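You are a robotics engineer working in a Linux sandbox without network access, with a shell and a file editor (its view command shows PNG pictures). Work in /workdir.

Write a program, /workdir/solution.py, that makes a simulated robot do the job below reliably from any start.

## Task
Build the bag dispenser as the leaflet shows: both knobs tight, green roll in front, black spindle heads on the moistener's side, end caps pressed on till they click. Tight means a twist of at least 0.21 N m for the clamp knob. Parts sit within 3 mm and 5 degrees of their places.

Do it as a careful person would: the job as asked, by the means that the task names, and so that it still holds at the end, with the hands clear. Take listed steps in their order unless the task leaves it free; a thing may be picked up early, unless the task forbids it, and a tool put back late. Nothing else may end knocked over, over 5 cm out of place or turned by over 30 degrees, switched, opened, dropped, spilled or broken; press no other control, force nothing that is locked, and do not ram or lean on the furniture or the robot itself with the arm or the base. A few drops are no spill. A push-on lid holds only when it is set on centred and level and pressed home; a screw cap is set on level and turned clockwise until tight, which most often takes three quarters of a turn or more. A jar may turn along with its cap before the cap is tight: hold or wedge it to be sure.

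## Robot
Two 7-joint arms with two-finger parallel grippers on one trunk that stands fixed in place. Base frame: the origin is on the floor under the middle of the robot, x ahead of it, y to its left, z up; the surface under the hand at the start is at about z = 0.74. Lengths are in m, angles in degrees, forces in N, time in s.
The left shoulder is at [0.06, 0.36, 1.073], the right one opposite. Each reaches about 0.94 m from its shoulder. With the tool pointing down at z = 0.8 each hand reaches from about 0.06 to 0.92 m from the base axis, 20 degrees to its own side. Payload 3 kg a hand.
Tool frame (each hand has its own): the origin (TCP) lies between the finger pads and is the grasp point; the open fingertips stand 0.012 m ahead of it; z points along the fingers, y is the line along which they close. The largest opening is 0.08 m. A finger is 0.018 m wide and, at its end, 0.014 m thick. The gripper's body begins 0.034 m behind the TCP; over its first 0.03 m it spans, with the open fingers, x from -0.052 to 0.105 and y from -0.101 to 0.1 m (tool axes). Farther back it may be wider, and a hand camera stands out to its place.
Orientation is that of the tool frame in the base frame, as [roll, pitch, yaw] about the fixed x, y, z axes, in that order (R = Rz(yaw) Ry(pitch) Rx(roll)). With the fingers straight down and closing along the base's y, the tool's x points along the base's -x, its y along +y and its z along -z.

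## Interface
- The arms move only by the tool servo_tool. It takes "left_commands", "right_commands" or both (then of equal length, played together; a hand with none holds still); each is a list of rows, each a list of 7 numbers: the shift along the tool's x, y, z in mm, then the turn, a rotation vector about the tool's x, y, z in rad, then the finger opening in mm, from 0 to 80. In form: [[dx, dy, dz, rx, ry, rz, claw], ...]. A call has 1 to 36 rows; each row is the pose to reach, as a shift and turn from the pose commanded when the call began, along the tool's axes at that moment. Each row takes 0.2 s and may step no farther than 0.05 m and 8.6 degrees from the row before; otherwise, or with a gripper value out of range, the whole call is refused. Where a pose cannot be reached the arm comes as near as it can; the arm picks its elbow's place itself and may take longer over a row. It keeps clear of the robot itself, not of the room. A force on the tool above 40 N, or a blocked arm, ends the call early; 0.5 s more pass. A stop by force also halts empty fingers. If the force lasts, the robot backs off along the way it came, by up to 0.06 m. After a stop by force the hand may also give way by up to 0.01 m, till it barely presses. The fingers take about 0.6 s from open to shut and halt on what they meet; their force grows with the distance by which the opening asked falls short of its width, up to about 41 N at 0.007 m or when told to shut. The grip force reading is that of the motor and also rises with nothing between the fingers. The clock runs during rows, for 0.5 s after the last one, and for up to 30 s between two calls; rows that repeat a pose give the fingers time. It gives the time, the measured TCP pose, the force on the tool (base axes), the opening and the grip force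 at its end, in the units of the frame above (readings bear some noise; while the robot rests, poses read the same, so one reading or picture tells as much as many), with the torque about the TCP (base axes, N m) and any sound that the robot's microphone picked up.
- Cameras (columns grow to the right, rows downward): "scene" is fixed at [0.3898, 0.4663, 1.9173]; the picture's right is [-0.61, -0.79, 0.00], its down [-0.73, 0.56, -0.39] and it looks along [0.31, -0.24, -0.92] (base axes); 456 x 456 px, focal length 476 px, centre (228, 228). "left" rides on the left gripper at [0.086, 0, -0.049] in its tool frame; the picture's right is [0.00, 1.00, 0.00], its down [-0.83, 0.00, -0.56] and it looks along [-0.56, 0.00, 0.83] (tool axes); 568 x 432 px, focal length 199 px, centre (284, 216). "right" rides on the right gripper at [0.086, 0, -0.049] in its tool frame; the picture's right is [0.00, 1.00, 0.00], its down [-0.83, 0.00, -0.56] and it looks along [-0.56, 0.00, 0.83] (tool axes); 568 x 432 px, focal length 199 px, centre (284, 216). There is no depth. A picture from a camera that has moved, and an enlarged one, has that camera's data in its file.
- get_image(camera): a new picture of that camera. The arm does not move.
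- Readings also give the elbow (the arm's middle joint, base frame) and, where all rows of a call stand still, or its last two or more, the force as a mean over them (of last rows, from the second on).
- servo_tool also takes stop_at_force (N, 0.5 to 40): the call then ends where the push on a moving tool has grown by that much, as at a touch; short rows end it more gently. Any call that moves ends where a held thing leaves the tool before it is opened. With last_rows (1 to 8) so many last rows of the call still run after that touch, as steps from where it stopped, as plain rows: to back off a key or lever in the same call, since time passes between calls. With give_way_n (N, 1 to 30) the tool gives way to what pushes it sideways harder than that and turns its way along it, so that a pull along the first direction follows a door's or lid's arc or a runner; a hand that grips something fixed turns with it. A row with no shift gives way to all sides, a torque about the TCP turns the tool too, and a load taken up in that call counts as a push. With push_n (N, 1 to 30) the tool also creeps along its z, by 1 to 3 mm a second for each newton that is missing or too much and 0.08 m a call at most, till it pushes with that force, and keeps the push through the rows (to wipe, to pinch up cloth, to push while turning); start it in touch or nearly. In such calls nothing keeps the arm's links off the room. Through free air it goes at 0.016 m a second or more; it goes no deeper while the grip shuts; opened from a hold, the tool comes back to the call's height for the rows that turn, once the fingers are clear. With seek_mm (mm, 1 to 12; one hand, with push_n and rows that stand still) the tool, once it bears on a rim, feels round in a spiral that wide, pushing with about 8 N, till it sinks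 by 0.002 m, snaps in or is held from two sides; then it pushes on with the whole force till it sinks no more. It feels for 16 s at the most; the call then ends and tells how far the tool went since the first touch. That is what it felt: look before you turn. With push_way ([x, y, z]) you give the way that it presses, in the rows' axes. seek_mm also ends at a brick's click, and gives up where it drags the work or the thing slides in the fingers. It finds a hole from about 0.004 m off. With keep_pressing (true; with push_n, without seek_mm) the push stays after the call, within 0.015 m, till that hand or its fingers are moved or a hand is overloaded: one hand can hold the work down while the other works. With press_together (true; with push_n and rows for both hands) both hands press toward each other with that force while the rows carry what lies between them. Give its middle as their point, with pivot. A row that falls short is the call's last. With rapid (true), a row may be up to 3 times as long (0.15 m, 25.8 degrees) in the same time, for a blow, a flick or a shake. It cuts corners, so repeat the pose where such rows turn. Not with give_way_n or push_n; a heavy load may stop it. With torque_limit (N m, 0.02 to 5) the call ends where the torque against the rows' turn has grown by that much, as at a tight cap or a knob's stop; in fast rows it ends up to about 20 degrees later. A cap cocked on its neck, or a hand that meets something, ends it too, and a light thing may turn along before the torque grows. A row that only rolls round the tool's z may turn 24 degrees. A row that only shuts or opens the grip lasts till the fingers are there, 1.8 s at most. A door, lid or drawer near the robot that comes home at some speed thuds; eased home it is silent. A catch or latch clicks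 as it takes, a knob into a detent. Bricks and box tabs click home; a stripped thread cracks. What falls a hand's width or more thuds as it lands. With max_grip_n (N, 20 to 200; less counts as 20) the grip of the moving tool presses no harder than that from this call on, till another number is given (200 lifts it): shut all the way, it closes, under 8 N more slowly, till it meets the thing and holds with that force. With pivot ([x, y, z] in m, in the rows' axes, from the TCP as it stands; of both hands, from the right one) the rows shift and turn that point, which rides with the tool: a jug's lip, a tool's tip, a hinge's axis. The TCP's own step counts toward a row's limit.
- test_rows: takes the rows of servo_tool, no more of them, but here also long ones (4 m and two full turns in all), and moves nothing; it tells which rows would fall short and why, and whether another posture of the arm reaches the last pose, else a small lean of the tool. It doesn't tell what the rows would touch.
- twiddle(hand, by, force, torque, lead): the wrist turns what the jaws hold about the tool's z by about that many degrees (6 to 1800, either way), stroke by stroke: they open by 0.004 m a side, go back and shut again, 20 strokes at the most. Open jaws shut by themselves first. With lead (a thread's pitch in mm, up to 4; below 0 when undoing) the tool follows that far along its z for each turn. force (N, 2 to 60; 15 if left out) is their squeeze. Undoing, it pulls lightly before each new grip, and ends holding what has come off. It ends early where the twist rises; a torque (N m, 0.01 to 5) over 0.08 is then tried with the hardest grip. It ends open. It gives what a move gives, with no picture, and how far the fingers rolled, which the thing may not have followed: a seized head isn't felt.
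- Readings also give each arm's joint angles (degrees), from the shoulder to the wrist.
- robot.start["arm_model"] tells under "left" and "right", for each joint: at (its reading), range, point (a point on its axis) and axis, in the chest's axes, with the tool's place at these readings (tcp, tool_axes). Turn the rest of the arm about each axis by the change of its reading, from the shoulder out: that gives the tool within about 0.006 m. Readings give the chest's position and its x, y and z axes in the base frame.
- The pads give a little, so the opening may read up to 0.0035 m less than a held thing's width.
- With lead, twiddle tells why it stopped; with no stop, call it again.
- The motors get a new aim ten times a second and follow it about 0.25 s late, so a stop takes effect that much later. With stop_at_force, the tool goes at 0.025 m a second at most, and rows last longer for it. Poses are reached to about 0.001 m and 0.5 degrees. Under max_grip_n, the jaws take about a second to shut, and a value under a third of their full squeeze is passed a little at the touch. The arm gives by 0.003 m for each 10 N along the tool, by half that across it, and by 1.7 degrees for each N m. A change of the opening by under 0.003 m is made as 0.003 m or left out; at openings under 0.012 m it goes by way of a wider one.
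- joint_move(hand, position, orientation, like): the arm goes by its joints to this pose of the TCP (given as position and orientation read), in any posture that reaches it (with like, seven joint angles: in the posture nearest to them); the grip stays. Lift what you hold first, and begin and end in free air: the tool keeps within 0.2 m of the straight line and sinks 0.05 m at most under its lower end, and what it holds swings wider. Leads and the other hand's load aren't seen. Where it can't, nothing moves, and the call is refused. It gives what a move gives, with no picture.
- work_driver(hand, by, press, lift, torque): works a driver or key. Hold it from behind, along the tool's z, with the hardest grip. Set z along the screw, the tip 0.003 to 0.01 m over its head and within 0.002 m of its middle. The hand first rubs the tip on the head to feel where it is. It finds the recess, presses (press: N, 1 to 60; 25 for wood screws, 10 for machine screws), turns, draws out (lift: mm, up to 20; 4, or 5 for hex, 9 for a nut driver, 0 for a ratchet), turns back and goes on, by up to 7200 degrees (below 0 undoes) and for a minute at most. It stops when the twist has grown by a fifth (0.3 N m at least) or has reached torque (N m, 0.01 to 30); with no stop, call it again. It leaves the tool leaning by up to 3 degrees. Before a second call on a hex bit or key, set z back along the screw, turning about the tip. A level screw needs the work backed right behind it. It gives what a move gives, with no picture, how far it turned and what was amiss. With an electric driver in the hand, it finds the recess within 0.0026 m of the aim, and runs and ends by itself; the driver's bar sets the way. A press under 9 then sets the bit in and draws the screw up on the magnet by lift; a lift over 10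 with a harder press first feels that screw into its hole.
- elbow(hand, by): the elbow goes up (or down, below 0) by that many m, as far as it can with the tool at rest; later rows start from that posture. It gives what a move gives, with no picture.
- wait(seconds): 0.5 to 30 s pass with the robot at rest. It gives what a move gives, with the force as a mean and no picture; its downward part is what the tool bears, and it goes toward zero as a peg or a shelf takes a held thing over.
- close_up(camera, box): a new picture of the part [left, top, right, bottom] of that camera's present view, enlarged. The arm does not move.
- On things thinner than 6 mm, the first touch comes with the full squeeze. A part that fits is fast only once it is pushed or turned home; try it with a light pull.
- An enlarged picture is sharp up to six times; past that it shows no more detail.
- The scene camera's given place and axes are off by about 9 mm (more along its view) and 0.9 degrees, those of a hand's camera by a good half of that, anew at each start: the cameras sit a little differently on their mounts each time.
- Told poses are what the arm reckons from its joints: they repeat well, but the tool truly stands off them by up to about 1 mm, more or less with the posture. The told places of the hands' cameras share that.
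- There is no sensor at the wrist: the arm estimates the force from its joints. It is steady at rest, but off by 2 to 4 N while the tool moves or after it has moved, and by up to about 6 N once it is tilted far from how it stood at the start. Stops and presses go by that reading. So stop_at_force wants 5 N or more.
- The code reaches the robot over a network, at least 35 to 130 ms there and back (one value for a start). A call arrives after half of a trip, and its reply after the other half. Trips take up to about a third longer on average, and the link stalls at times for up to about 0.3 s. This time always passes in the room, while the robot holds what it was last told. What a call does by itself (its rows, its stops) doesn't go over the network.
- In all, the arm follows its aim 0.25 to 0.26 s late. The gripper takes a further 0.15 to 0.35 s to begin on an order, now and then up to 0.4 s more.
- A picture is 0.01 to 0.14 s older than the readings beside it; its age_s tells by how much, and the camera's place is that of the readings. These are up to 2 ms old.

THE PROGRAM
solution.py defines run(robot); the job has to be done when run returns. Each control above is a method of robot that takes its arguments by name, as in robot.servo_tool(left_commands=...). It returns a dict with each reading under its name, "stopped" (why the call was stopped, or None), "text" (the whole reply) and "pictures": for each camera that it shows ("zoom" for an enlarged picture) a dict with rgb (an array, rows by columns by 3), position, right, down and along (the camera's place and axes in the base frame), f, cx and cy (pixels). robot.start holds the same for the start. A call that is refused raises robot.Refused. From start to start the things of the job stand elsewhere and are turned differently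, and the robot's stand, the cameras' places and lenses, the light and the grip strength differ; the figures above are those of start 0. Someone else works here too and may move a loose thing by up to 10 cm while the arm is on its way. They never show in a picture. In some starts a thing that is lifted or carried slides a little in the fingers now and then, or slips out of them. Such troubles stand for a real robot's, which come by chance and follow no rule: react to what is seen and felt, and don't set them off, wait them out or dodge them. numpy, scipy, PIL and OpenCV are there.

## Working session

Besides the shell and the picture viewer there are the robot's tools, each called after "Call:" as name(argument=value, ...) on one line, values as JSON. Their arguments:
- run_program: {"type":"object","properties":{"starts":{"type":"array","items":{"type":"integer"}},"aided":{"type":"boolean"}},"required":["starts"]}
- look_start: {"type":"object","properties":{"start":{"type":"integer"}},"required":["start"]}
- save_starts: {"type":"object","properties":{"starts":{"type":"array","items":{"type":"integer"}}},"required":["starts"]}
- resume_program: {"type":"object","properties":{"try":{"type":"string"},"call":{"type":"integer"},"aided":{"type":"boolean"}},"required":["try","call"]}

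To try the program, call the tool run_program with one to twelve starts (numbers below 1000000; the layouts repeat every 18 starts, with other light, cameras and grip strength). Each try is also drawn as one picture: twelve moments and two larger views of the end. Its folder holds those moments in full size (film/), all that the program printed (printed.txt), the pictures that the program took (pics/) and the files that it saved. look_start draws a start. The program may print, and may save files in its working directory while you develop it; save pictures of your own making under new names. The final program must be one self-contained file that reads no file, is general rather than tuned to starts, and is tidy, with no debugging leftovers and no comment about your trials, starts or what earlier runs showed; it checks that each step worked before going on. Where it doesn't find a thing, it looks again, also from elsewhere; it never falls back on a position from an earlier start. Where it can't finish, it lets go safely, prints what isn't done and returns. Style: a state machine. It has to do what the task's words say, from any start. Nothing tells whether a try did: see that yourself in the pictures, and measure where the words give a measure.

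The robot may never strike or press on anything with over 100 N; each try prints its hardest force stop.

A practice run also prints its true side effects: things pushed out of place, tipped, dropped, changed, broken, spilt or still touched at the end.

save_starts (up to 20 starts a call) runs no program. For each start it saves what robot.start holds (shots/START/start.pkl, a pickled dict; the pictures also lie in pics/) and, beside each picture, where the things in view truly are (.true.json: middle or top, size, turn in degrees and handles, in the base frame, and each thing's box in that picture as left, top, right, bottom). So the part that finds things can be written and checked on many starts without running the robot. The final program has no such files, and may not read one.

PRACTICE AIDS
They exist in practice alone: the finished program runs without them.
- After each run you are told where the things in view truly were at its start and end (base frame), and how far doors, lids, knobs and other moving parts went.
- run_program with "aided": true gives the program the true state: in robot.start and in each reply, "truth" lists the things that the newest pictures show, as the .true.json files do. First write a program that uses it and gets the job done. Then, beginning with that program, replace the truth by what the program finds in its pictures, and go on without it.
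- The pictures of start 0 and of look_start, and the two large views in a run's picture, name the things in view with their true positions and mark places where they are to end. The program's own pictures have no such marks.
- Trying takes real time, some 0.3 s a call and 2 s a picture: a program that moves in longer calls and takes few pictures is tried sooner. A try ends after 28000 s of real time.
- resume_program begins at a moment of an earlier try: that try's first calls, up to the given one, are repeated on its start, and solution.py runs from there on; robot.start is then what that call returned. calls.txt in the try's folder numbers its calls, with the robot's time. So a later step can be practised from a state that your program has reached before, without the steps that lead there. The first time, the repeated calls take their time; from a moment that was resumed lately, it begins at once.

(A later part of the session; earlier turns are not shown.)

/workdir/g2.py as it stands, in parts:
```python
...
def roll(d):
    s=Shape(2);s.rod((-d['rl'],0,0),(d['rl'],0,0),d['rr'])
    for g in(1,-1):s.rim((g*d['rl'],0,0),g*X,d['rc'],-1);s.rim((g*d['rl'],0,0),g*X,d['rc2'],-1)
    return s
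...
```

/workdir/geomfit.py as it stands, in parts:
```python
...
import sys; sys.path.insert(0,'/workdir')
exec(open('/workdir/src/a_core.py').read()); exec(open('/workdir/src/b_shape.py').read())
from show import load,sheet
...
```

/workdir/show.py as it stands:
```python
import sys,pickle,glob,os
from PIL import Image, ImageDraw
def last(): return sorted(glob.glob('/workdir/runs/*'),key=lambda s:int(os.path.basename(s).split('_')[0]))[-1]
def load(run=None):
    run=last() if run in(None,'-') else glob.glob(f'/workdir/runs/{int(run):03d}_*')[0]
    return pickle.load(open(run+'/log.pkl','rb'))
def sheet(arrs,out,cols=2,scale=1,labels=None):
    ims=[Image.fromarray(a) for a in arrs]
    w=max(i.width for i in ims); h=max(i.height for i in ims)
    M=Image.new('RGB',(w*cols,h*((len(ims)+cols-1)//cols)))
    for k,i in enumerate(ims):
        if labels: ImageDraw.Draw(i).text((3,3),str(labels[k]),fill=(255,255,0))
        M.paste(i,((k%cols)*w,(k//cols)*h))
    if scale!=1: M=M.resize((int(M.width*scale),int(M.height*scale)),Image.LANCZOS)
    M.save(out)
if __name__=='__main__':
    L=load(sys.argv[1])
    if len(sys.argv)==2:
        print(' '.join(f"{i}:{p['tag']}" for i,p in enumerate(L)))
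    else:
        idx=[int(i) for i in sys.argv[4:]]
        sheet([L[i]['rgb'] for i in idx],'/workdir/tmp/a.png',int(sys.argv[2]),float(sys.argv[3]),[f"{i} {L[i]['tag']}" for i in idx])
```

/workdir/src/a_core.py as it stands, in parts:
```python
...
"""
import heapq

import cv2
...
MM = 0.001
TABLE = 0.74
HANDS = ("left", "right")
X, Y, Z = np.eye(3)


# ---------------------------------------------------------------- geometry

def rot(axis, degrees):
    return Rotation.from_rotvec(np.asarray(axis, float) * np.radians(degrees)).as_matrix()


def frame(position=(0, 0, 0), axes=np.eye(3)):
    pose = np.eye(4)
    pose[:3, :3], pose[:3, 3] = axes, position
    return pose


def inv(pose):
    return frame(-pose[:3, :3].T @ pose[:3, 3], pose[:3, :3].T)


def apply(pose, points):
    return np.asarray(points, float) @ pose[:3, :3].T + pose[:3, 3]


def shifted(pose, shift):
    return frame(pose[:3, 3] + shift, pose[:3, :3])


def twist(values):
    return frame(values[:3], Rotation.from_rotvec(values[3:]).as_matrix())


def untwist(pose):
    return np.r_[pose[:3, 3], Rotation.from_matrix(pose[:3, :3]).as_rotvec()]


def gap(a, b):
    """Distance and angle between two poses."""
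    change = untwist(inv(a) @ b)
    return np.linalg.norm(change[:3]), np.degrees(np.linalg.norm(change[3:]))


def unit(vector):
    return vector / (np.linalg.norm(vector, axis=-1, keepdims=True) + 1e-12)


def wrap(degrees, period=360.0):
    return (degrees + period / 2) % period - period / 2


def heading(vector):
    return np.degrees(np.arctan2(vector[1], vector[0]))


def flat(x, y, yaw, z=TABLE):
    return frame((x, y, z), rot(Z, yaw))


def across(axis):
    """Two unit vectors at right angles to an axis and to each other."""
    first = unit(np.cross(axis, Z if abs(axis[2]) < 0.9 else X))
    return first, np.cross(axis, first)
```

View /workdir/tmp/a.png

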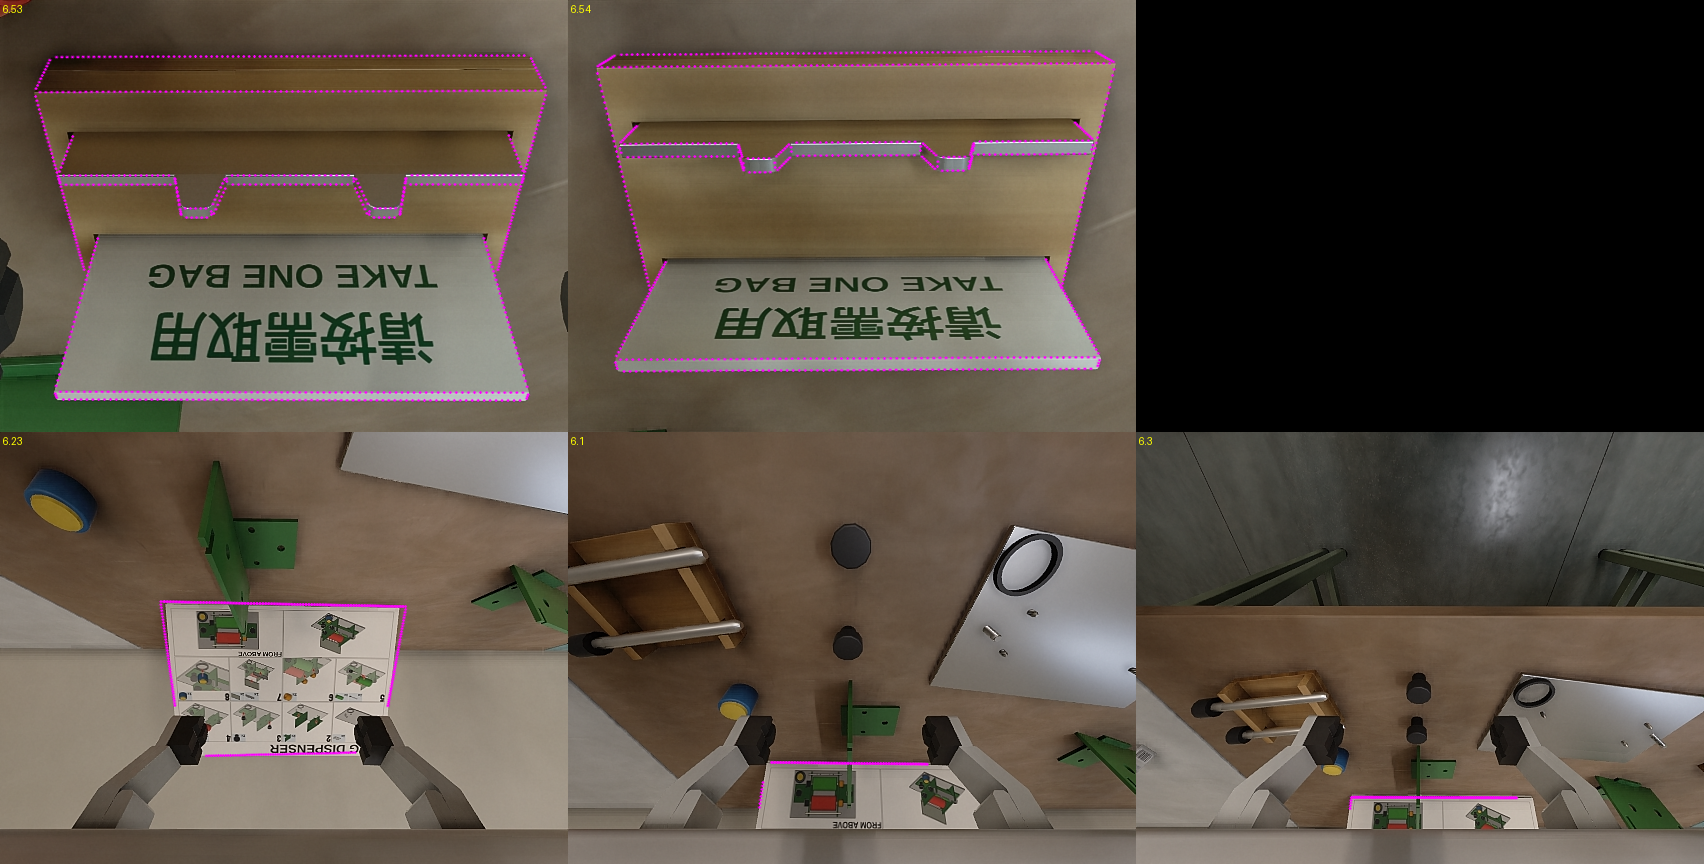

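```bash
cd /workdir; mkdir -p old; cp src/a_core.py src/b_shape.py old/; sed -i "s#/workdir/src/a_core.py#/workdir/old/a_core.py#; s#/workdir/src/b_shape.py#/workdir/old/b_shape.py#" geomfit.py
cat > src/b_shape.py <<'E'


# ---------------------------------------------------------------- solids and shapes

class Box:
    def __init__(self, low, high, colour):
        self.low, self.high = np.minimum(low, high) * MM, np.maximum(low, high) * MM
        self.colour = colour

    def distance(self, points):
        beyond = np.maximum(self.low - points, points - self.high)
        return np.linalg.norm(beyond.clip(0), axis=1) + beyond.max(1).clip(None, 0)

    def cuts(self, points, rays, margin):
        near, far = (self.low - margin - points) / rays, (self.high + margin - points) / rays
        return np.minimum(near, far).max(1).clip(0) < np.maximum(near, far).min(1).clip(None, 1)

    def cloud(self):
        """Points along the twelve edges."""
        steps = [np.linspace(a, b, int((b - a) / CLOUD_STEP) + 2) for a, b in zip(self.low, self.high)]
        grid = np.stack(np.meshgrid(*steps), axis=-1).reshape(-1, 3)
        return grid[(np.isclose(grid, self.low) | np.isclose(grid, self.high)).sum(1) > 1]


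class Rod:
    def __init__(self, start, end, radius, colour, bore=0.0):
        self.start, along = np.array(start) * MM, (np.array(end) - start) * MM
        self.axis, self.length = unit(along), np.linalg.norm(along)
        self.radius, self.bore, self.colour = radius * MM, bore * MM, colour

    def _split(self, vectors):
        height = vectors @ self.axis
        return height, vectors - height[:, None] * self.axis

    def distance(self, points):
        height, radial = self._split(points - self.start)
        away = np.linalg.norm(radial, axis=1)
        sideways = np.maximum(away - self.radius, self.bore - away) if self.bore else away - self.radius
        beyond = np.c_[sideways, np.maximum(-height, height - self.length)]
        return np.linalg.norm(beyond.clip(0), axis=1) + beyond.max(1).clip(None, 0)

    def cuts(self, points, rays, margin):
        (height, radial), (climb, way) = self._split(points - self.start), self._split(rays)
        speed = (way ** 2).sum(1) + 1e-15
        middle = -(radial * way).sum(1) / speed
        half = np.sqrt((middle ** 2 - ((radial ** 2).sum(1) - (self.radius + margin) ** 2) / speed).clip(0))
        near, far = (-margin - height) / (climb + 1e-12), (self.length + margin - height) / (climb + 1e-12)
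        enter = np.maximum(middle - half, np.minimum(near, far)).clip(0)
        return enter < np.minimum(middle + half, np.maximum(near, far)).clip(None, 1)

    def cloud(self):
        heights = np.linspace(0, self.length, int(self.length / CLOUD_STEP / 2) + 2)
        spokes = self.radius * circle(self.axis, max(8, int(2 * np.pi * self.radius / CLOUD_STEP)))
        return (self.start + heights[:, None, None] * self.axis + spokes).reshape(-1, 3)

    def flanks(self, eye, step):
        """The two lines along which the rod's side turns away from an eye."""
        toward = self._split((eye - self.start)[None])[1][0]
        ratio = min(self.radius / np.linalg.norm(toward), 1.0)
        middles = self.start + shares(self.length / MM, step) * self.length * self.axis
        for sign in (1, -1):
            normal = ratio * unit(toward) + sign * np.sqrt(1 - ratio ** 2) * np.cross(self.axis, unit(toward))
            yield np.stack(np.broadcast_arrays(middles + self.radius * normal, self.axis, normal), axis=1)


class Shape:
    """A thing as edges to look for in a picture and as coloured solids that take up room."""

    def __init__(self, step=2.0):
        self.step = step
        self.edges = np.zeros((0, 4, 3))
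        self.solids, self.rounds = [], []

    def _add(self, points, tangents, face_a, face_b):
        rows = np.stack(np.broadcast_arrays(points * MM, tangents, face_a, face_b), axis=1)
        self.edges = np.concatenate([self.edges, rows])

    def line(self, a, b, face_a, face_b):
        self._add(a + shares(np.linalg.norm(b - a), self.step) * (b - a), unit(b - a), face_a, face_b)

    def rim(self, centre, axis, radius, side=1):
        """A circular edge of a face that looks along axis; side is -1 for a hole."""
        radial = circle(axis, max(16, int(3 * np.pi * radius / self.step)))
        self._add(np.array(centre) + radius * radial, np.cross(axis, radial), axis, side * radial)

    def outline(self, corners, axis, low, high):
        """The edges of a counter-clockwise outline that is drawn out along a coordinate axis."""
        normal, first, second = np.roll(np.eye(3), -axis, axis=0)
        corners = np.array([u * first + v * second for u, v in corners])
        sides = unit(np.cross(np.roll(corners, -1, axis=0) - corners, normal))
        for k, corner in enumerate(corners):
            after = corners[(k + 1) % len(corners)]
            self.line(corner + low * normal, after + low * normal, -normal, sides[k])
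            self.line(corner + high * normal, after + high * normal, normal, sides[k])
            self.line(corner + low * normal, corner + high * normal, sides[k - 1], sides[k])

    def fill(self, low, high, colour=None):
        self.solids.append(Box(low, high, colour))

    def box(self, low, high, colour=None):
        self.outline([low[:2], (high[0], low[1]), high[:2], (low[0], high[1])], 2, low[2], high[2])
        self.fill(low, high, colour)

    def rod(self, start, end, radius, colour=None, rims=(0, 0), bore=0.0):
        """A cylinder; rims tells by how much each end's edge is rounded off, or None to leave it out."""
        rod = Rod(start, end, radius, colour, bore)
        for centre, axis, rounding in ((start, -rod.axis, rims[0]), (end, rod.axis, rims[1])):
            if rounding is not None:
                self.rim(centre - rounding * axis, axis, radius - rounding)
        self.solids.append(rod)
        self.rounds.append(rod)

    @functools.cached_property
    def cloud(self):
        return np.vstack([solid.cloud() for solid in self.solids])

    @functools.cached_property
    def bounds(self):
        return Box(self.cloud.min(0) / MM, self.cloud.max(0) / MM, None)

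    @functools.cached_property
    def colours(self):
        return sorted({solid.colour for solid in self.solids if solid.colour})

    def distance(self, points, colour=None):
        return np.min([solid.distance(points) for solid in self.solids if colour in (None, solid.colour)], axis=0)

    def seen_from(self, eye):
        """Points, tangents and outward normals (zero on creases) of the edges that face an eye."""
        points, tangents, face_a, face_b = self.edges.transpose(1, 0, 2)
        front_a, front_b = ((face * (eye - points)).sum(1) > 0 for face in (face_a, face_b))
        outward = (face_a + face_b) * (front_a != front_b)[:, None]
        found = [np.stack([points, tangents, outward], axis=1)[front_a | front_b]]
        found += [flank for rod in self.rounds for flank in rod.flanks(eye, self.step)]
        return np.concatenate(found).transpose(1, 0, 2)

    def hides(self, points, eye, margin):
        """Which points are hidden from an eye by the solids, grown by a margin."""
        rays = eye - points
        rays[np.abs(rays) < 1e-9] = 1e-9
        hidden = self.bounds.cuts(points, rays, abs(margin))
        if hidden.any():
            hidden[hidden] = np.any([solid.cuts(points[hidden], rays[hidden], margin) for solid in self.solids], axis=0)
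        return hidden


def clearance(shape, pose, other, other_pose):
    """The distance between two shapes, up to FAR; below zero where they overlap."""
    least = FAR
    for a, b, change in ((shape, other, inv(other_pose) @ pose), (other, shape, inv(pose) @ other_pose)):
        points = apply(change, a.cloud)
        points = points[((points > b.bounds.low - FAR) & (points < b.bounds.high + FAR)).all(1)]
        if len(points):
            least = min(least, b.distance(points).min())
    return least


# ---------------------------------------------------------------- drawings

BASE_TOP, FOOT_TOP, WALL_TOP = 8.0, 5.0, 85.0
STUD, WALL, RING = 115.0, 62.5, (116.0, -61.5)
HOLE, NOTCH, NOTCH_FLOOR, LAP = (36.0, 48.0), 72.0, 65.0, 10.0


def draw_base():
    shape = Shape(3)
    shape.outline([(-141.2, -87.2), (141.2, -87.2), (141.2, 87.2), (-141.2, 87.2)], 2, 0, BASE_TOP - 0.2)
    shape.fill((-141, -87, 0), (141, 87, BASE_TOP - 0.2), "grey")
    shape.step = 1.5
    for side in (1, -1):
        shape.rod((side * STUD, 0, BASE_TOP), (side * STUD, 0, 28), 4, rims=(None, 0.4))
        for y in (24, -24):
            shape.rod((side * 83, y, BASE_TOP), (side * 83, y, 14), 3, rims=(None, None))
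    shape.rod((*RING, BASE_TOP), (*RING, 14), 24.5, "black", bore=20.6)
    shape.rim((*RING, 14), Z, 20.6, -1)
    return shape


def draw_cheek():
    shape = Shape(2)
    inner, outer = NOTCH - 3.1, NOTCH + 3.1
    half = [(83, 0), (83, WALL_TOP), (outer, WALL_TOP), (outer, NOTCH_FLOOR), (inner, NOTCH_FLOOR), (inner, WALL_TOP)]
    shape.outline(half + [(-y, z) for y, z in half[::-1]], 0, -2.5, 2.5)
    shape.fill((-2.5, -83, 0), (2.5, 83, NOTCH_FLOOR), "green")
    shape.fill((-2.5, -inner, 0), (2.5, inner, WALL_TOP), "green")
    shape.box((-13.5, -34, 0), (70.5, 34, FOOT_TOP), "green")
    for side in (1, -1):
        shape.fill((-2.5, side * outer, 0), (2.5, side * 83, WALL_TOP), "green")
        shape.rim((20.5, side * 24, FOOT_TOP), Z, 3.4, -1)
        for y in (HOLE[0], -HOLE[0]):
            shape.rim((side * 2.5, y, HOLE[1]), side * X, 6.7, -1)
    shape.rim((STUD - WALL, 0, FOOT_TOP), Z, 4.45, -1)
    return shape


def draw_knob():
    shape = Shape(1.5)
    shape.rod((0, 0, 17.8), (0, 0, 31), 14.7, "black", rims=(0, 0.4))
    shape.rod((0, 0, 0), (0, 0, 17.8), 8.9, "black", rims=(0, None))
    return shape


def draw_spindle():
    shape = Shape(2)
    shape.rod((-20, 0, 0), (0, 0, 0), 11.7, "black")
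    shape.rod((0, 0, 0), (140, 0, 0), 6, "grey", rims=(0, None))
    shape.rim((145.8, 0, 0), X, 2.5)
    shape.fill((140, -2, -2), (145.5, 2, 2))
    return shape


def draw_roll(colour):
    shape = Shape(2.5)
    shape.rod((-56, 0, 0), (56, 0, 0), 25.8, colour, rims=(0.3, 0.3))
    for side in (1, -1):
        shape.rim((side * 56, 0, 0), side * X, 9.3, -1)
    return shape


def draw_cap():
    shape = Shape(1.2)
    shape.rod((-10, 0, 0), (10, 0, 0), 11.2, "orange", rims=(0.2, 0.2))
    shape.rim((10, 0, 0), X, 7.2, -1)
    return shape


def draw_plate(top, thickness, colour):
    """A plate with two laps in its lower edge; top is the right half of its upper edge, from the end inward."""
    shape = Shape(2)
    inner, outer, height = WALL - 3.1, WALL + 3.1, top[0][1]
    half = [(inner, 0), (inner, LAP), (outer, LAP), (outer, 0), (78, 0)] + top
    shape.outline([(z, -x) for x, z in half] + [(z, x) for x, z in half[::-1]], 1, -thickness / 2, thickness / 2)
    shape.fill((-78, -thickness / 2, LAP), (78, thickness / 2, height), colour)
    for low, high in ((-78, -outer), (-inner, inner), (outer, 78)):
        shape.fill((low, -thickness / 2, 0), (high, thickness / 2, height), colour)
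    return shape


def draw_tongue():
    shape = draw_plate([(78, 32), (38.7, 32), (35, 46), (25, 46), (21.3, 32)], 4.6, None)
    for side in (1, -1):
        shape.fill((side * 25, -2.3, 0), (side * 35, 2.3, 46))
    return shape


def draw_moistener():
    shape = Shape(1.5)
    shape.rod((0, 0, 0), (0, 0, 27.5), 20, "blue", rims=(0.7, 0.7))
    shape.rod((0, 0, 27.5), (0, 0, 32.5), 15, rims=(None, 0.4))
    return shape


def draw_rest():
    shape = Shape(3)
    shape.box((-55, -52, 0), (55, 52, 7), "wood")
    for x in (-55, 45):
        for low, high in ((-52, -37), (-23, 23), (37, 52)):
            shape.box((x, low, 7), (x + 10, high, 28), "wood")
    return shape


def draw_block():
    shape = Shape(3)
    shape.box((-87.5, -50, 0), (87.5, 50, 20), "wood")
    return shape


def draw_leaflet():
    shape = Shape(8)
    shape.box((0, -210, 0), (4, 210, 310), "grey")
    return shape


@functools.cache
def draw_hand(opening):
    """The gripper with its camera, in the tool's frame, at a finger opening in whole millimetres."""
    shape = Shape()
    for side in (1, -1):
        for inner, outer, width, back, front in ((0, 15, 9, -8, 12), (4, 19, 10, -15, -8), (6, 27, 10.5, -40, -15)):
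            shape.fill((-width, side * (opening / 2 + inner), back), (width, side * (opening / 2 + outer), front))
    shape.fill((-17, -101, -50), (17, 101, -34))
    shape.fill((-23, -101, -110), (23, 101, -50))
    shape.fill((-52, -15, -82), (-23, 15, -45))
    shape.fill((23, -10, -105), (80, 10, -72))
    shape.fill((74, -22, -85), (106, 22, -46))
    shape.rod((0, 0, -110), (0, 0, -230), 48)
    return shape
E
python3 - <<'E'
s=open('/workdir/src/a_core.py').read()
s=s.replace("import heapq\n","import functools\nimport heapq\n")
s=s.replace('X, Y, Z = np.eye(3)\n','X, Y, Z = np.eye(3)\nCLOUD_STEP = 0.006\nFAR = 0.02\n')
i=s.index('def across')
s=s[:i]+'''def circle(axis, count):
    """Unit vectors all round an axis."""
    first = unit(np.cross(axis, Z if abs(axis[2]) < 0.9 else X))
    angle = np.linspace(0, 2 * np.pi, count, endpoint=False)[:, None]
    return np.cos(angle) * first + np.sin(angle) * np.cross(axis, first)


def shares(length, step):
    """Evenly spread fractions of a length, without its ends, as a column."""
    count = int(length / step + 0.6)
    return (np.arange(count)[:, None] + 1) / (count + 1)
'''
open('/workdir/src/a_core.py','w').write(s)
E
python3 -c "
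import pickle;s=pickle.load(open('/workdir/shots/0/start.pkl','rb'));print([k for k in s])"; grep -n "" /workdir/runs/010*/calls.txt | head -5; ls /workdir/runs/010*
```

```text
['stopped', 'text', 'time_s', 'left_position', 'left_orientation', 'left_contact_force', 'left_torque', 'left_gripper_width', 'left_finger_force', 'left_joint angles', 'left_elbow', 'right_position', 'right_orientation', 'right_contact_force', 'right_torque', 'right_gripper_width', 'right_finger_force', 'right_joint angles', 'right_elbow', 'chest position', 'chest axes', 'pictures', 'arm_model']
1:1 1.8 s servo_tool
2:2 3.4 s servo_tool
3:3 5.9 s servo_tool
4:4 6.0 s get_image
5:5 7.4 s servo_tool
calls.txt
film
film.png
pics
printed.txt
solution.py
```

```bash
cd /workdir; python3 -c "
import pickle
for k in (0,1,2,5,9,13,18,25,43):
    s=pickle.load(open(f'/workdir/shots/{k}/start.pkl','rb'));print(k,s['chest position'],s['chest axes'][0],s['left_position'],s['right_position'],s['left_orientation'],s['right_orientation'],round(s['pictures']['left']['f'],1),round(s['pictures']['right']['f'],1),s['pictures']['right']['cx'],s['pictures']['right']['rgb'].shape)
"; tail -25 runs/009*/printed.txt | cut -c1-260
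```

```text
0 [-0.0001, 0.0002, 1.0732] [1.0, 0.0, 0.0] [0.3319, 0.6796, 1.0337] [0.5947, -0.1622, 1.0151] [180.0, 0.0, -180.0] [180.0, 0.0, 179.9] 198.9 198.9 284.0 (432, 568, 3)
1 [0.0002, -0.0002, 1.0729] [1.0, 0.0, 0.0] [0.5676, 0.2568, 1.0717] [0.629, -0.2553, 1.0088] [180.0, 0.0, 179.9] [-180.0, 0.1, 180.0] 198.9 198.9 284.0 (432, 568, 3)
2 [-0.0, 0.0001, 1.0731] [1.0, 0.0, 0.0] [0.5591, 0.4098, 0.9927] [0.6024, -0.121, 1.0572] [180.0, 0.0, 180.0] [-180.0, 0.0, 180.0] 198.9 198.9 284.0 (432, 568, 3)
5 [-0.0, -0.0, 1.0729] [1.0, 0.0, 0.0] [0.6325, 0.2376, 1.037] [0.5658, -0.3238, 1.0314] [180.0, 0.0, 180.0] [180.0, 0.1, 179.9] 198.9 198.9 284.0 (432, 568, 3)
9 [0.0001, -0.0001, 1.073] [1.0, 0.0, 0.0] [0.5789, 0.3679, 1.0817] [0.5572, -0.1573, 1.0674] [-180.0, 0.0, -180.0] [180.0, 0.0, 180.0] 198.9 198.9 284.0 (432, 568, 3)
13 [-0.0001, -0.0001, 1.0731] [1.0, 0.0, 0.0] [0.5222, 0.2996, 1.0295] [0.567, -0.103, 0.988] [180.0, 0.0, -180.0] [180.0, 0.1, -180.0] 198.9 198.9 284.0 (432, 568, 3)
18 [-0.0, -0.0, 1.0731] [1.0, 0.0, 0.0] [0.5261, 0.3052, 1.0451] [0.5867, -0.2008, 0.9958] [-180.0, -0.1, 180.0] [-180.0, 0.0, -180.0] 198.9 198.9 284.0 (432, 568, 3)
25 [0.0001, -0.0001, 1.0729] [1.0, 0.0, 0.0] [0.5783, 0.3352, 1.0365] [0.6058, -0.1283, 1.0612] [180.0, 0.1, 179.9] [-180.0, 0.0, 179.9] 198.9 198.9 284.0 (432, 568, 3)
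43 [-0.0001, 0.0001, 1.073] [1.0, 0.0, 0.0] [0.4509, 0.3014, 1.0824] [0.631, -0.1383, 1.0832] [180.0, 0.1, 180.0] [-180.0, -0.1, 180.0] 198.9 198.9 284.0 (432, 568, 3)
left t 3.6 err [ 0.9 -0.1  0.1] [-0.1 -0.   0.1] pos [0.6995, 0.5007, 0.9499] F [-0.4, 0.0, -0.3] M [-0.18, -0.04, -0.1] w 0.0295 0.0 q [-27.9, 26.5, 17.4, 101.5, -9.6, 53.3, -66.6] None None [] 1.7
left t 6.3 err [-1.   0.1  0.1] [ 0.2  0.1 -0.3] pos [0.86, 0.5062, 0.8619] F [-1.0, 1.3, 1.3] M [-0.16, -0.04, -0.18] w 0.0295 0.1 q [-28.1, 57.8, 24.2, 70.7, -17.8, 37.3, -106.8] None None [] 1.27
left t 7.5 err [0.  0.2 0.3] [-0.1 -0.   0.3] pos [0.8904, 0.5072, 0.8148] F [-1.3, -0.2, 0.5] M [0.03, -0.1, -0.1] w 0.0295 0.1 q [-26.9, 68.5, 25.3, 61.6, -17.7, 29.4, -110.6] None None [] 0.71
left t 9.1 err [ 0.2  0.2 -0.3] [-0.1  0.1 -0.2] pos [0.9002, 0.5074, 0.7854] F [-1.9, -0.4, 2.5] M [-0.11, 0.06, 0.05] w 0.0295 0.1 q [-24.5, 75.2, 24.7, 52.8, -17.4, 31.0, -111.3] None None [] 0.71
    [('tongue bar', [0.9, 0.507, 0.771], -102.0, 0), ('notice plate', [0.954, 0.496, 0.785], -102.0, 0), ('plate block', [0.927, 0.501, 0.75], -102.0, 0)]
left t 11.0 err [-0.2 -0.2 -0.1] [ 0.  -0.4  0. ] pos [0.8849, 0.5071, 0.785] F [-0.2, -0.4, 0.3] M [-0.07, -0.08, 0.05] w 0.0295 0.1 q [-26.9, 71.1, 25.0, 61.3, -17.8, 27.4, -111.0] None None [] 0.72
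    [('tongue bar', [0.9, 0.507, 0.771], -102.0, 0), ('notice plate', [0.954, 0.496, 0.785], -102.0, 0), ('plate block', [0.927, 0.501, 0.75], -102.0, 0)]
left t 12.9 err [ 0.2  0.  -0.7] [ 0.   0.3 -0.1] pos [0.8699, 0.5075, 0.7856] F [-1.4, 0.6, -0.4] M [-0.14, -0.18, -0.01] w 0.0295 0.0 q [-28.2, 67.4, 24.1, 68.6, -18.5, 23.7, -109.3] None None [] 1.25
    [('tongue bar', [0.901, 0.507, 0.771], -102.0, 3), ('notice plate', [0.954, 0.496, 0.785], -102.0, 0), ('plate block', [0.927, 0.501, 0.75], -102.0, 0)]
left t 14.4 err [-0.1  0.7  0.2] [ 0.2 -0.3  0.1] pos [0.8558, 0.507, 0.7851] F [-1.2, 0.3, -0.9] M [-0.13, -0.21, -0.01] w 0.0295 0.1 q [-29.9, 65.0, 24.6, 73.8, -18.7, 21.6, -109.5] None None [] 1.24
    [('tongue bar', [0.9, 0.507, 0.771], -102.0, 2), ('notice plate', [0.954, 0.496, 0.785], -102.0, 0), ('plate block', [0.927, 0.501, 0.75], -102.0, 0)]
left t 16.1 err [ 0.5 -0.   0.1] [-0.1  0.4 -0.1] pos [0.8402, 0.5077, 0.7849] F [-0.5, 1.9, 1.5] M [-0.35, -0.08, -0.12] w 0.0295 0.1 q [-30.8, 62.0, 23.7, 79.8, -19.3, 18.0, -108.0] None None [] 1.44
    [('tongue bar', [0.9, 0.507, 0.771], -102.0, 1), ('notice plate', [0.954, 0.496, 0.785], -102.0, 0), ('plate block', [0.927, 0.501, 0.75], -102.0, 0)]
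left t 17.3 err [-0.6  0.2  0.6] [-0. -0.  0.] pos [0.8305, 0.507, 0.8444] F [-1.5, 0.4, -0.2] M [-0.09, -0.21, -0.08] w 0.0295 0.1 q [-33.5, 53.5, 25.9, 86.6, -18.6, 20.1, -107.2] None None [] 0.86
    [('tongue bar', [0.9, 0.507, 0.771], -102.0, 1), ('notice plate', [0.954, 0.496, 0.785], -102.0, 0), ('plate block', [0.927, 0.501, 0.75], -102.0, 0)]
```

```bash
cd /workdir; cat > src/c_vision.py <<'E'


# ---------------------------------------------------------------- things

Kind = collections.namedtuple("Kind", "name shape rests")


def kind_of(name, shape, *rests):
    """Each rest is a way to lie: axes, height over the table, and the turn after which it looks the same."""
    return Kind(name, shape, [(frame((0, 0, lift * MM - (shape.cloud @ axes[2]).min()), axes), period)
                              for axes, lift, period in rests])


LEVEL = np.eye(3)
BASE = kind_of("base", draw_base(), (LEVEL, 0, 360))
CHEEK = kind_of("cheek", draw_cheek(), (LEVEL, 0, 360))
KNOB = kind_of("knob", draw_knob(), (LEVEL, 0, 0))
SPINDLE = kind_of("spindle", draw_spindle(), (LEVEL, 14.3, 360))
RED_ROLL = kind_of("red roll", draw_roll("red"), (LEVEL, 0, 180))
GREEN_ROLL = kind_of("green roll", draw_roll("green"), (LEVEL, 0, 180))
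CAP = kind_of("end cap", draw_cap(), (LEVEL, 0, 180))
TONGUE = kind_of("tongue bar", draw_tongue())
NOTICE = kind_of("notice plate", draw_plate([(78, 75)], 5, "grey"))
MOISTENER = kind_of("moistener", draw_moistener(), (LEVEL, 0, 0))
REST = kind_of("spindle rest", draw_rest(), (LEVEL, 0, 180))
BLOCK = kind_of("plate block", draw_block(), (LEVEL, 0, 180))
LEAFLET = kind_of("leaflet", draw_leaflet(), (rot(Y, 30), 0, 360))


class Part:
    def __init__(self, kind, pose):
        self.kind, self.shape, self.pose = kind, kind.shape, pose
        self.holder = None
        self.fitted = False
        self.support = 0.0

    @property
    def middle(self):
        return apply(self.pose, (self.shape.bounds.low + self.shape.bounds.high) / 2)

    def hides(self, points, eye):
        back = inv(self.pose)
        return self.shape.hides(apply(back, points), apply(back, eye), -0.2 * MM)

    def overlaps(self, other):
        return clearance(self.shape, self.pose, other.shape, other.pose) < -2 * MM


# ---------------------------------------------------------------- pictures

OPPONENT = np.array([[0.577, 0.577, 0.577], [1.06, -1.06, 0], [0.61, 0.61, -1.22]], np.float32)
CELL = 0.003
AREA = ((0.46, -0.56), (1.12, 0.76))


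class View:
    """One picture of a hand camera, with the pose of the tool that took it."""

    def __init__(self, arm, picture):
        self.arm, self.tool, self.hand = arm, arm.pose, arm.hand()
        self.focal, self.centre = picture["f"], np.array([picture["cx"], picture["cy"]]) - 0.5
        self.rgb = np.asarray(picture["rgb"])

    @property
    def camera(self):
        return self.tool @ self.arm.mount

    @functools.cached_property
    def shades(self):
        return cv2.GaussianBlur(self.rgb.astype(np.float32) @ OPPONENT.T, (0, 0), 0.7)

    @property
    def tones(self):
        return np.log(cv2.GaussianBlur(self.rgb.astype(np.float32), (0, 0), 0.5) + 3)

    @functools.cached_property
    def masks(self):
        """Where each colour shows, judged against the table's own tone."""
        tones = self.tones - self.arm.table_tone
        red, yellow, light = tones[..., 0] - tones[..., 1], tones[..., 1] - tones[..., 2], tones.mean(2)
        green, blue = (red < -0.3) & (yellow > -0.05), (red < -0.35) & (yellow < -0.35)
        plain = (red + yellow < -0.14) & ~green & ~blue
        return {"green": green, "blue": blue, "grey": plain & (light > -0.3), "black": plain & (light < -0.3),
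                "red": (red > 0.3) & (yellow < 0.35 * red + 0.05), "orange": (red > 0) & (red < 0.7) & (yellow > 0.6),
                "wood": (red > 0) & (red < 0.45) & (yellow > 0.2) & (yellow < 0.7),
                "table": (np.abs(red) < 0.1) & (np.abs(yellow) < 0.15)}

    def mask(self, colours):
        return np.any([self.masks[colour] for colour in colours], axis=0).astype(np.float32)

    def project(self, points):
        """Pixels of points, the points in the camera's frame, and which of them the camera can see."""
        local = apply(inv(self.camera), points)
        ahead = local[:, 2] > 0.02
        local[~ahead, 2] = 1
        pixels = self.focal * local[:, :2] / local[:, 2:] + self.centre
        seen = ahead & ((pixels > 3) & (pixels < 2 * self.centre - 3)).all(1)
        seen[seen] = ~self.hand.hides(apply(inv(self.tool), points[seen]), self.arm.mount[:3, 3], 1.5 * MM)
        return pixels, local, seen

    def shows(self, points, things):
        pixels, local, seen = self.project(points)
        for thing in things:
            seen[seen] = ~thing.hides(points[seen], self.camera[:3, 3])
        return pixels, local, seen


def sample(image, pixels):
    pixels = pixels.astype(np.float32)
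    return cv2.remap(image, pixels[..., 0], pixels[..., 1], cv2.INTER_LINEAR, borderMode=cv2.BORDER_REPLICATE)


def pick(image, pixels):
    columns, rows = np.round(pixels).astype(int).T
    return image[rows, columns]


def table_tone(views):
    points = np.stack(np.meshgrid(np.arange(0.6, 0.9, 0.01), np.arange(-0.4, 0.5, 0.01), [TABLE]), -1).reshape(-1, 3)
    found = []
    for view in views:
        pixels, _, seen = view.project(points)
        found.append(pick(view.tones, pixels[seen]))
    return np.median(np.vstack(found), axis=0)


# ---------------------------------------------------------------- measuring by edges

ON_TABLE = np.array([0.01, 0.01, 0, 0, 0, 0.15])
IN_HAND = np.array([0.003, 0.0005, 0.003, 0.015, 0.1, 0.015])
ANY_WAY = np.array([0.004, 0.004, 0.004, 0.06, 0.06, 0.06])
MOUNT_PLAY = np.array([0.005, 0.005, 0.005, 0.01, 0.01, 0.01])
ROUGH, FINE = (6, 5, 4, 3, 2, 1.5), (2.5, 2, 1.4, 1, 0.7, 0.5)


def nearest_edges(view, pixels, normals, spread, paint, outline):
    """Offset and strength of the likeliest edge along each normal; an outline should have its paint inside."""
    reach = int(min(40, 2.5 * spread.max())) + 1
    steps = np.arange(-reach - 2, reach + 3)
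    along = pixels[:, None] + steps[:, None] * normals[:, None]
    sideways = (normals[:, ::-1] * (-1.5, 1.5))[:, None]
    profile = sum(sample(view.shades, along + k * sideways) for k in (-1, 0, 1)) / 3
    slope = np.linalg.norm(profile[:, 2:] - profile[:, :-2], axis=2)
    before, middle, after = slope[:, :-2], slope[:, 1:-1], slope[:, 2:]
    strength = (middle >= before) * (middle > after) * (middle > 4) * middle ** 2 / (middle ** 2 + 100)
    if paint is not None:
        inside = sample(paint, along)
        strength[outline] *= 0.35 + 0.65 * (inside[:, :-4] - inside[:, 4:]).clip(0)[outline]
    best = (strength * np.exp(-0.5 * (steps[2:-2] / spread[:, None]) ** 2)).argmax(1)
    a, b, c, strength = (values[np.arange(len(best)), best] for values in (before, middle, after, strength))
    return steps[2:-2][best] + 0.5 * (a - c) / np.minimum(a - 2 * b + c, -1e-6), strength


def edge_readings(view, part, things, spread):
    """A part's visible edge points, the pixels per metre by which they move, and where the picture has them."""
    points, tangents, outward = part.shape.seen_from(apply(inv(part.pose), view.camera[:3, 3]))
    points = apply(part.pose, points)
    pixels, local, seen = view.shows(points, things)
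    if seen.sum() < 4:
        return None
    into_camera = view.camera[:3, :3].T @ part.pose[:3, :3]
    local, outward = local[seen], outward[seen] @ into_camera.T
    plane = np.cross(local, tangents[seen] @ into_camera.T)
    plane *= np.where((plane * outward).sum(1) < 0, -1, 1)[:, None] / (np.hypot(*plane[:, :2].T)[:, None] + 1e-12)
    scale = view.focal / local[:, 2]
    spread = np.maximum(spread * MM * scale, 1.0)
    paint = view.mask(part.shape.colours) if part.shape.colours else None
    offsets, strength = nearest_edges(view, pixels[seen], plane[:, :2], spread, paint, outward.any(1))
    return points[seen], plane * scale[:, None] @ view.camera[:3, :3].T, offsets, strength, spread


def leverage(handle, points, gradients):
    """How the offsets change with a small twist in the frame of handle."""
    gradients = gradients @ handle[:3, :3]
    return np.c_[gradients, np.cross(apply(inv(handle), points), gradients)]


def fit(parts, views, things, spreads=FINE, play=ON_TABLE, arms=()):
    """Moves the parts, and the camera mounts of the arms given, until drawn and pictured edges agree."""
    things = list(dict.fromkeys([*parts, *things]))
    plays = np.concatenate([IN_HAND if part.holder else play for part in parts] + [MOUNT_PLAY] * len(arms))
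    moved = np.zeros(len(plays))
    for spread in spreads:
        handles = [part.holder.pose if part.holder else frame(part.middle) for part in parts]
        blocks = []
        for view, (k, part) in itertools.product(views, enumerate(parts)):
            readings = edge_readings(view, part, things, spread)
            if readings:
                rows = np.zeros((len(readings[0]), len(parts) + len(arms), 6))
                rows[:, k] = leverage(handles[k], *readings[:2])
                if view.arm in arms:
                    rows[:, len(parts) + arms.index(view.arm)] = -leverage(view.camera, *readings[:2])
                blocks.append((rows.reshape(len(rows), -1) * plays, *readings[2:], np.full(len(rows), k)))
        if not blocks:
            owner = hits = np.zeros(0)
            break
        rows, offsets, strength, widths, owner = map(np.concatenate, zip(*blocks))
        step = np.zeros(len(plays))
        for _ in range(6):
            misses = 2 * (offsets - rows @ step) / widths
            weights = 0.4 * strength / (1 + misses ** 2) ** 2 / np.maximum(widths, 1.4) ** 2
            step = np.linalg.solve((rows.T * weights) @ rows + np.eye(len(step)), rows.T @ (weights * offsets) - moved)
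        moved += step
        hits = (np.abs(misses) < 1.6) * np.minimum(strength / 0.3, 1)
        twists = [twist(values) for values in (step * plays).reshape(-1, 6)]
        for part, handle, change in zip(parts, handles, twists):
            part.pose = handle @ change @ inv(handle) @ part.pose
        for arm, change in zip(arms, twists[len(parts):]):
            arm.mount = arm.mount @ change
    for k, part in enumerate(parts):
        part.support = hits[owner == k].sum() / ((owner == k).sum() + 10) * painted(part, views, things)


def painted(part, views, things):
    """The share of a part's visible body that has its colours."""
    clouds = [solid.cloud() for solid in part.shape.solids if solid.colour]
    if not clouds:
        return 1.0
    points = apply(part.pose, np.vstack([0.7 * cloud + 0.3 * cloud.mean(0) for cloud in clouds]))
    found = []
    for view in views:
        pixels, _, seen = view.shows(points, [thing for thing in things if thing is not part])
        found.extend(pick(view.mask(part.shape.colours), pixels[seen]))
    return np.mean(found) if found else 0.0


# ---------------------------------------------------------------- finding by colour

class Overview:
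    """Several views thrown onto level planes over the table, where things are looked for by their colours."""

    def __init__(self, views):
        self.views = views
        self.grid = np.stack(np.meshgrid(*(np.arange(a, b, CELL) for a, b in zip(*AREA)), indexing="ij"), axis=-1)
        self.maps = {}

    def evidence(self, colour, height):
        """For each cell at a height, the share of the views in which it has a colour."""
        key = colour, round(height / CELL)
        if key not in self.maps:
            points = np.insert(self.grid.reshape(-1, 2), 2, TABLE + key[1] * CELL, axis=1)
            votes, looks = np.zeros((2, len(points)), np.float32)
            for view in self.views:
                pixels, local, seen = view.project(points)
                weights = (0.3 / np.linalg.norm(local[seen], axis=1)) ** 2
                votes[seen] += weights * pick(view.masks[colour], pixels[seen])
                looks[seen] += weights
            self.maps[key] = (votes / (looks + 0.1)).reshape(self.grid.shape[:2])
        return self.maps[key]

    def front_edge(self):
        """The x at which the table begins."""
        middle = np.abs(self.grid[0, :, 1]) < 0.3
        cover = self.evidence("table", 0)[:, middle].mean(1)
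        return self.grid[np.argmax(cover > 0.6 * cover.max()), 0, 0]

    def stencils(self, shape, rest):
        """Slices through a shape: each asks for its colour inside, and for none of it just outside."""
        span = int(np.linalg.norm(apply(rest, shape.cloud)[:, :2], axis=1).max() / CELL) + 5
        cells = np.mgrid[-span:span + 1, -span:span + 1].reshape(2, -1).T * CELL
        for colour in shape.colours:
            heights = np.concatenate([apply(rest, solid.cloud())[:, 2] for solid in shape.solids if solid.colour == colour])
            levels = heights.min() + np.ptp(heights) * np.array([0.04, 0.45, 0.85] if np.ptp(heights) > 0.03 else [0.5])
            for height in levels:
                away = shape.distance(apply(inv(rest), np.insert(cells, 2, height, axis=1)), colour)
                inside, outside = away < 1 * MM, (away > 3 * MM) & (away < 11 * MM)
                stencil = (inside / inside.sum() - 0.6 * outside / outside.sum()) / len(levels) / len(shape.colours)
                yield self.evidence(colour, height), stencil.reshape(2 * span + 1, -1).astype(np.float32)

    def peaks(self, shape, rest, period, count):
        stencils = list(self.stencils(shape, rest))
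        size = len(stencils[0][1])
        yaws = np.arange(0, period, np.clip(300 / size, 4, 15)) if period else [0]
        best, best_yaw = np.zeros((2, *self.grid.shape[:2]), np.float32)
        for yaw in yaws:
            turn = cv2.getRotationMatrix2D((size // 2, size // 2), yaw, 1)
            score = sum(cv2.filter2D(evidence, -1, cv2.warpAffine(stencil, turn, (size, size)), borderType=cv2.BORDER_CONSTANT)
                        for evidence, stencil in stencils)
            best_yaw[score > best], best = yaw, np.maximum(best, score)
        for _ in range(count):
            cell = np.unravel_index(best.argmax(), best.shape)
            if best[cell] > 0.1:
                yield flat(*self.grid[cell], best_yaw[cell]) @ rest
            best[np.linalg.norm(self.grid - self.grid[cell], axis=2) < 0.025] = 0

    def find(self, kind, count, things):
        """The likeliest parts of a kind that stand clear of the things already known."""
        guesses = []
        for rest, period in kind.rests:
            for pose in self.peaks(kind.shape, rest, period, count + 3):
                guess = Part(kind, pose)
                fit([guess], self.views, things, ROUGH)
                guesses.append(guess)
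        found = []
        for guess in sorted(guesses, key=lambda part: -part.support):
            if guess.support > 0.2 and not any(guess.overlaps(thing) for thing in things + found):
                found.append(guess)
        return found[:count]
E
cat > src/d_arm.py <<'E'


# ---------------------------------------------------------------- arms

DOWN = np.diag([-1.0, 1.0, -1.0])
MOUNT = frame((0.086, 0, -0.0492), Rotation.from_euler("ZYX", [90, 0, -34.22], degrees=True).as_matrix())
WRIST_BACK, WRIST_ASIDE, STRETCH, HALF_TURN = 0.207, 0.088, 0.712, 154.0


class Trouble(Exception):
    """A step has not worked out."""


def posture(position, turn, lean=(0, 0, 0)):
    """A tool pose: pointing down, turned about the vertical, then leant by a rotation vector in degrees."""
    return frame(position, Rotation.from_rotvec(np.radians(lean)).as_matrix() @ rot(Z, turn) @ DOWN)


def lean_of(pose):
    return unit(np.cross(-Z, pose[:3, 2])) * np.degrees(np.arccos(np.clip(-pose[2, 2], -1, 1)))


class Arm:
    def __init__(self, robot, name):
        self.robot, self.name = robot, name
        self.side = 1 if name == "left" else -1
        self.shoulder = np.array([0.06, 0.36 * self.side, 1.073])
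        self.other = None
        self.mount, self.table_tone = MOUNT, None
        self.load, self.pose = None, None
        self.read(robot.start)
        self.claw = min(self.opening / MM, 80.0)

    def read(self, reply):
        axes = Rotation.from_euler("xyz", reply[self.name + "_orientation"], degrees=True).as_matrix()
        before, self.pose = self.pose, frame(reply[self.name + "_position"], axes)
        self.opening = reply[self.name + "_gripper_width"]
        self.force = np.array(reply[self.name + "_contact_force"])
        self.torque = np.array(reply[self.name + "_torque"])
        if self.load:
            self.load.pose = self.pose @ inv(before) @ self.load.pose

    def call(self, control, **arguments):
        try:
            reply = getattr(self.robot, control)(**arguments)
        except self.robot.Refused as refusal:
            raise Trouble(f"{control} was refused: {refusal}") from refusal
        self.read(reply)
        self.other.read(reply)
        return reply

    def hand(self, opening=None):
        return draw_hand(round((self.opening if opening is None else opening) / MM))

    def middle_turn(self, pose):
        return heading(pose[:3, 3] - self.shoulder) - 45 * self.side

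    def turn_of(self, pose):
        """The tool's turn about the vertical, counted so that it does not jump within the wrist's range."""
        upright = Rotation.from_rotvec(-np.radians(lean_of(pose))).as_matrix() @ pose[:3, :3]
        return self.middle_turn(pose) + wrap(heading(-upright[:, 0]) - self.middle_turn(pose))

    def strain(self, pose):
        """How near a pose is to the limits of the arm; it is in reach below 1."""
        fingers = pose[:3, 2]
        flange = pose[:3, 3] - WRIST_BACK * fingers - self.shoulder
        wrist = flange - WRIST_ASIDE * unit(flange - (flange @ fingers) * fingers)
        return max(1 + (np.linalg.norm(wrist) - STRETCH) / 0.04,
                   1 + (abs(self.turn_of(pose) - self.middle_turn(pose)) - HALF_TURN) / 30, 0)

    def between(self, start, goal, step=0.03, swing=6.5):
        """Poses from start to goal that begin and end gently and turn the way that the wrist can."""
        first, last = (np.r_[pose[:3, 3], self.turn_of(pose), lean_of(pose)] for pose in (start, goal))
        change = last - first
        needed = max(np.linalg.norm(change[:3]) / step, np.linalg.norm(change[3:]) / swing)
        speeds = np.ones(int(needed) + 2)
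        speeds[[0, -1]] = 0.5
        rows = first + np.cumsum(speeds)[:, None] / speeds.sum() * change
        return [posture(row[:3], row[3], row[4:]) for row in rows]

    def rows(self, poses):
        twists = [untwist(inv(self.pose) @ pose) for pose in poses]
        return [[*(values[:3] / MM).tolist(), *values[3:].tolist(), float(self.claw)] for values in twists]

    def play(self, poses, **options):
        """Runs through poses in as few calls as may be; gives the last reply."""
        while True:
            angles = [gap(self.pose, pose)[1] for pose in poses[:36]]
            count = next((k for k, angle in enumerate(angles) if angle > 165), len(angles))
            reply = self.call("servo_tool", **{self.name + "_commands": self.rows(poses[:count])}, **options)
            poses = poses[count:]
            if reply["stopped"] or not poses:
                return reply

    def move(self, *goals, step=0.03):
        """Goes through free air."""
        corners = (self.pose, *goals)
        reply = self.play([pose for a, b in zip(corners, goals) for pose in self.between(a, b, step)])
        distance, angle = gap(self.pose, goals[-1])
        if reply["stopped"] or distance > 0.006 or angle > 3:
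            raise Trouble(f"the {self.name} hand did not get there: {reply['stopped'] or 'out of reach'}")

    def settle(self, goal, within=0.25 * MM):
        """Takes out what a move has left over."""
        for _ in range(3):
            distance, angle = gap(self.pose, goal)
            if distance < within and angle < 0.2:
                break
            self.move(goal)

    def feel(self, shift, force, step=1.5 * MM):
        """Goes straight on slowly and stops at a touch; gives the reply."""
        count = int(np.linalg.norm(shift) / step) + 1
        return self.play([shifted(self.pose, shift * (k + 1) / count) for k in range(count)], stop_at_force=force)

    def set_claw(self, claw):
        self.claw = float(np.clip(claw, 0, 80))
        return self.play([self.pose] * 3)

    def look(self, centre=None, radius=0.0):
        """A whole picture, or an enlarged one that holds a ball about a point."""
        if centre is None:
            return View(self, self.robot.get_image(camera=self.name)["pictures"][self.name])
        local = apply(inv(self.pose @ self.mount), centre)
        half_size = np.array([284.0, 216.0])
        scale = 199 / max(local[2], 0.02)
        half = half_size * np.clip(scale * radius / half_size[1], 1 / 6, 1)
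        middle = np.clip(half_size + scale * local[:2], half, 2 * half_size - half)
        box = [*(middle - half).tolist(), *(middle + half).tolist()]
        return View(self, self.robot.close_up(camera=self.name, box=box)["pictures"]["zoom"])
E
sed -i 's/^import functools/import collections\nimport functools/; s/^import heapq/import heapq\nimport itertools/' src/a_core.py
python3 - <<'E'
from show import load
L=load(6)
for p in L[:3]+L[43:45]:print(p['f'],p['cx'],p['cy'],p['rgb'].shape)
E
```

```text
1067.0 281.1 811.1 (432, 568, 3)
198.9 284.0 216.0 (432, 568, 3)
1193.2 281.9 -10.7 (432, 568, 3)
1193.2 -193.1 197.4 (432, 568, 3)
1193.2 -344.3 -221.8 (432, 568, 3)
```

```bash
cd /workdir; sed -i 's/seen = ahead & ((pixels > 3) & (pixels < 2 \* self.centre - 3)).all(1)/seen = ahead \& ((pixels > 3) \& (pixels < np.array(self.rgb.shape[1::-1]) - 4)).all(1)/' src/c_vision.py; ls runs runs/006*/pics | head -30; ls runs/006*/pics | wc -l; df -h . | tail -1; du -sh runs; cat runs/006*/pics/$(ls runs/006*/pics | grep json | sed -n 4p); head -12 runs/006*/calls.txt
```

```text
runs:
002_start0
003_start7
005_start7
006_start7
007_start7
008_start0
009_start0
010_start10

runs/006_start7/pics:
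000_left.json
000_left.png
000_right.json
000_right.png
000_scene.json
000_scene.png
002_zoom.json
002_zoom.png
003_right.json
003_right.png
005_zoom.json
005_zoom.png
006_right.json
006_right.png
009_zoom.json
009_zoom.png
010_right.json
010_right.png
012_zoom.json
120
/dev/vda        252G  1.6G   80G   2% /
138M	runs
{"position": [0.6209, -0.1346, 0.9243], "right": [0.0004, 1.0, -0.001], "down": [0.8267, 0.0002, 0.5627], "along": [0.5627, -0.0011, -0.8267], "f": 1067.0, "cx": 281.1, "cy": 811.1, "age_s": 0.025}1 2.0 s servo_tool
2 2.0 s close_up
3 2.1 s get_image
4 3.9 s servo_tool
5 3.9 s close_up
6 4.0 s get_image
7 6.8 s servo_tool
8 6.8 s close_up
9 6.9 s get_image
10 9.4 s servo_tool
11 9.5 s close_up
12 9.6 s get_image
```

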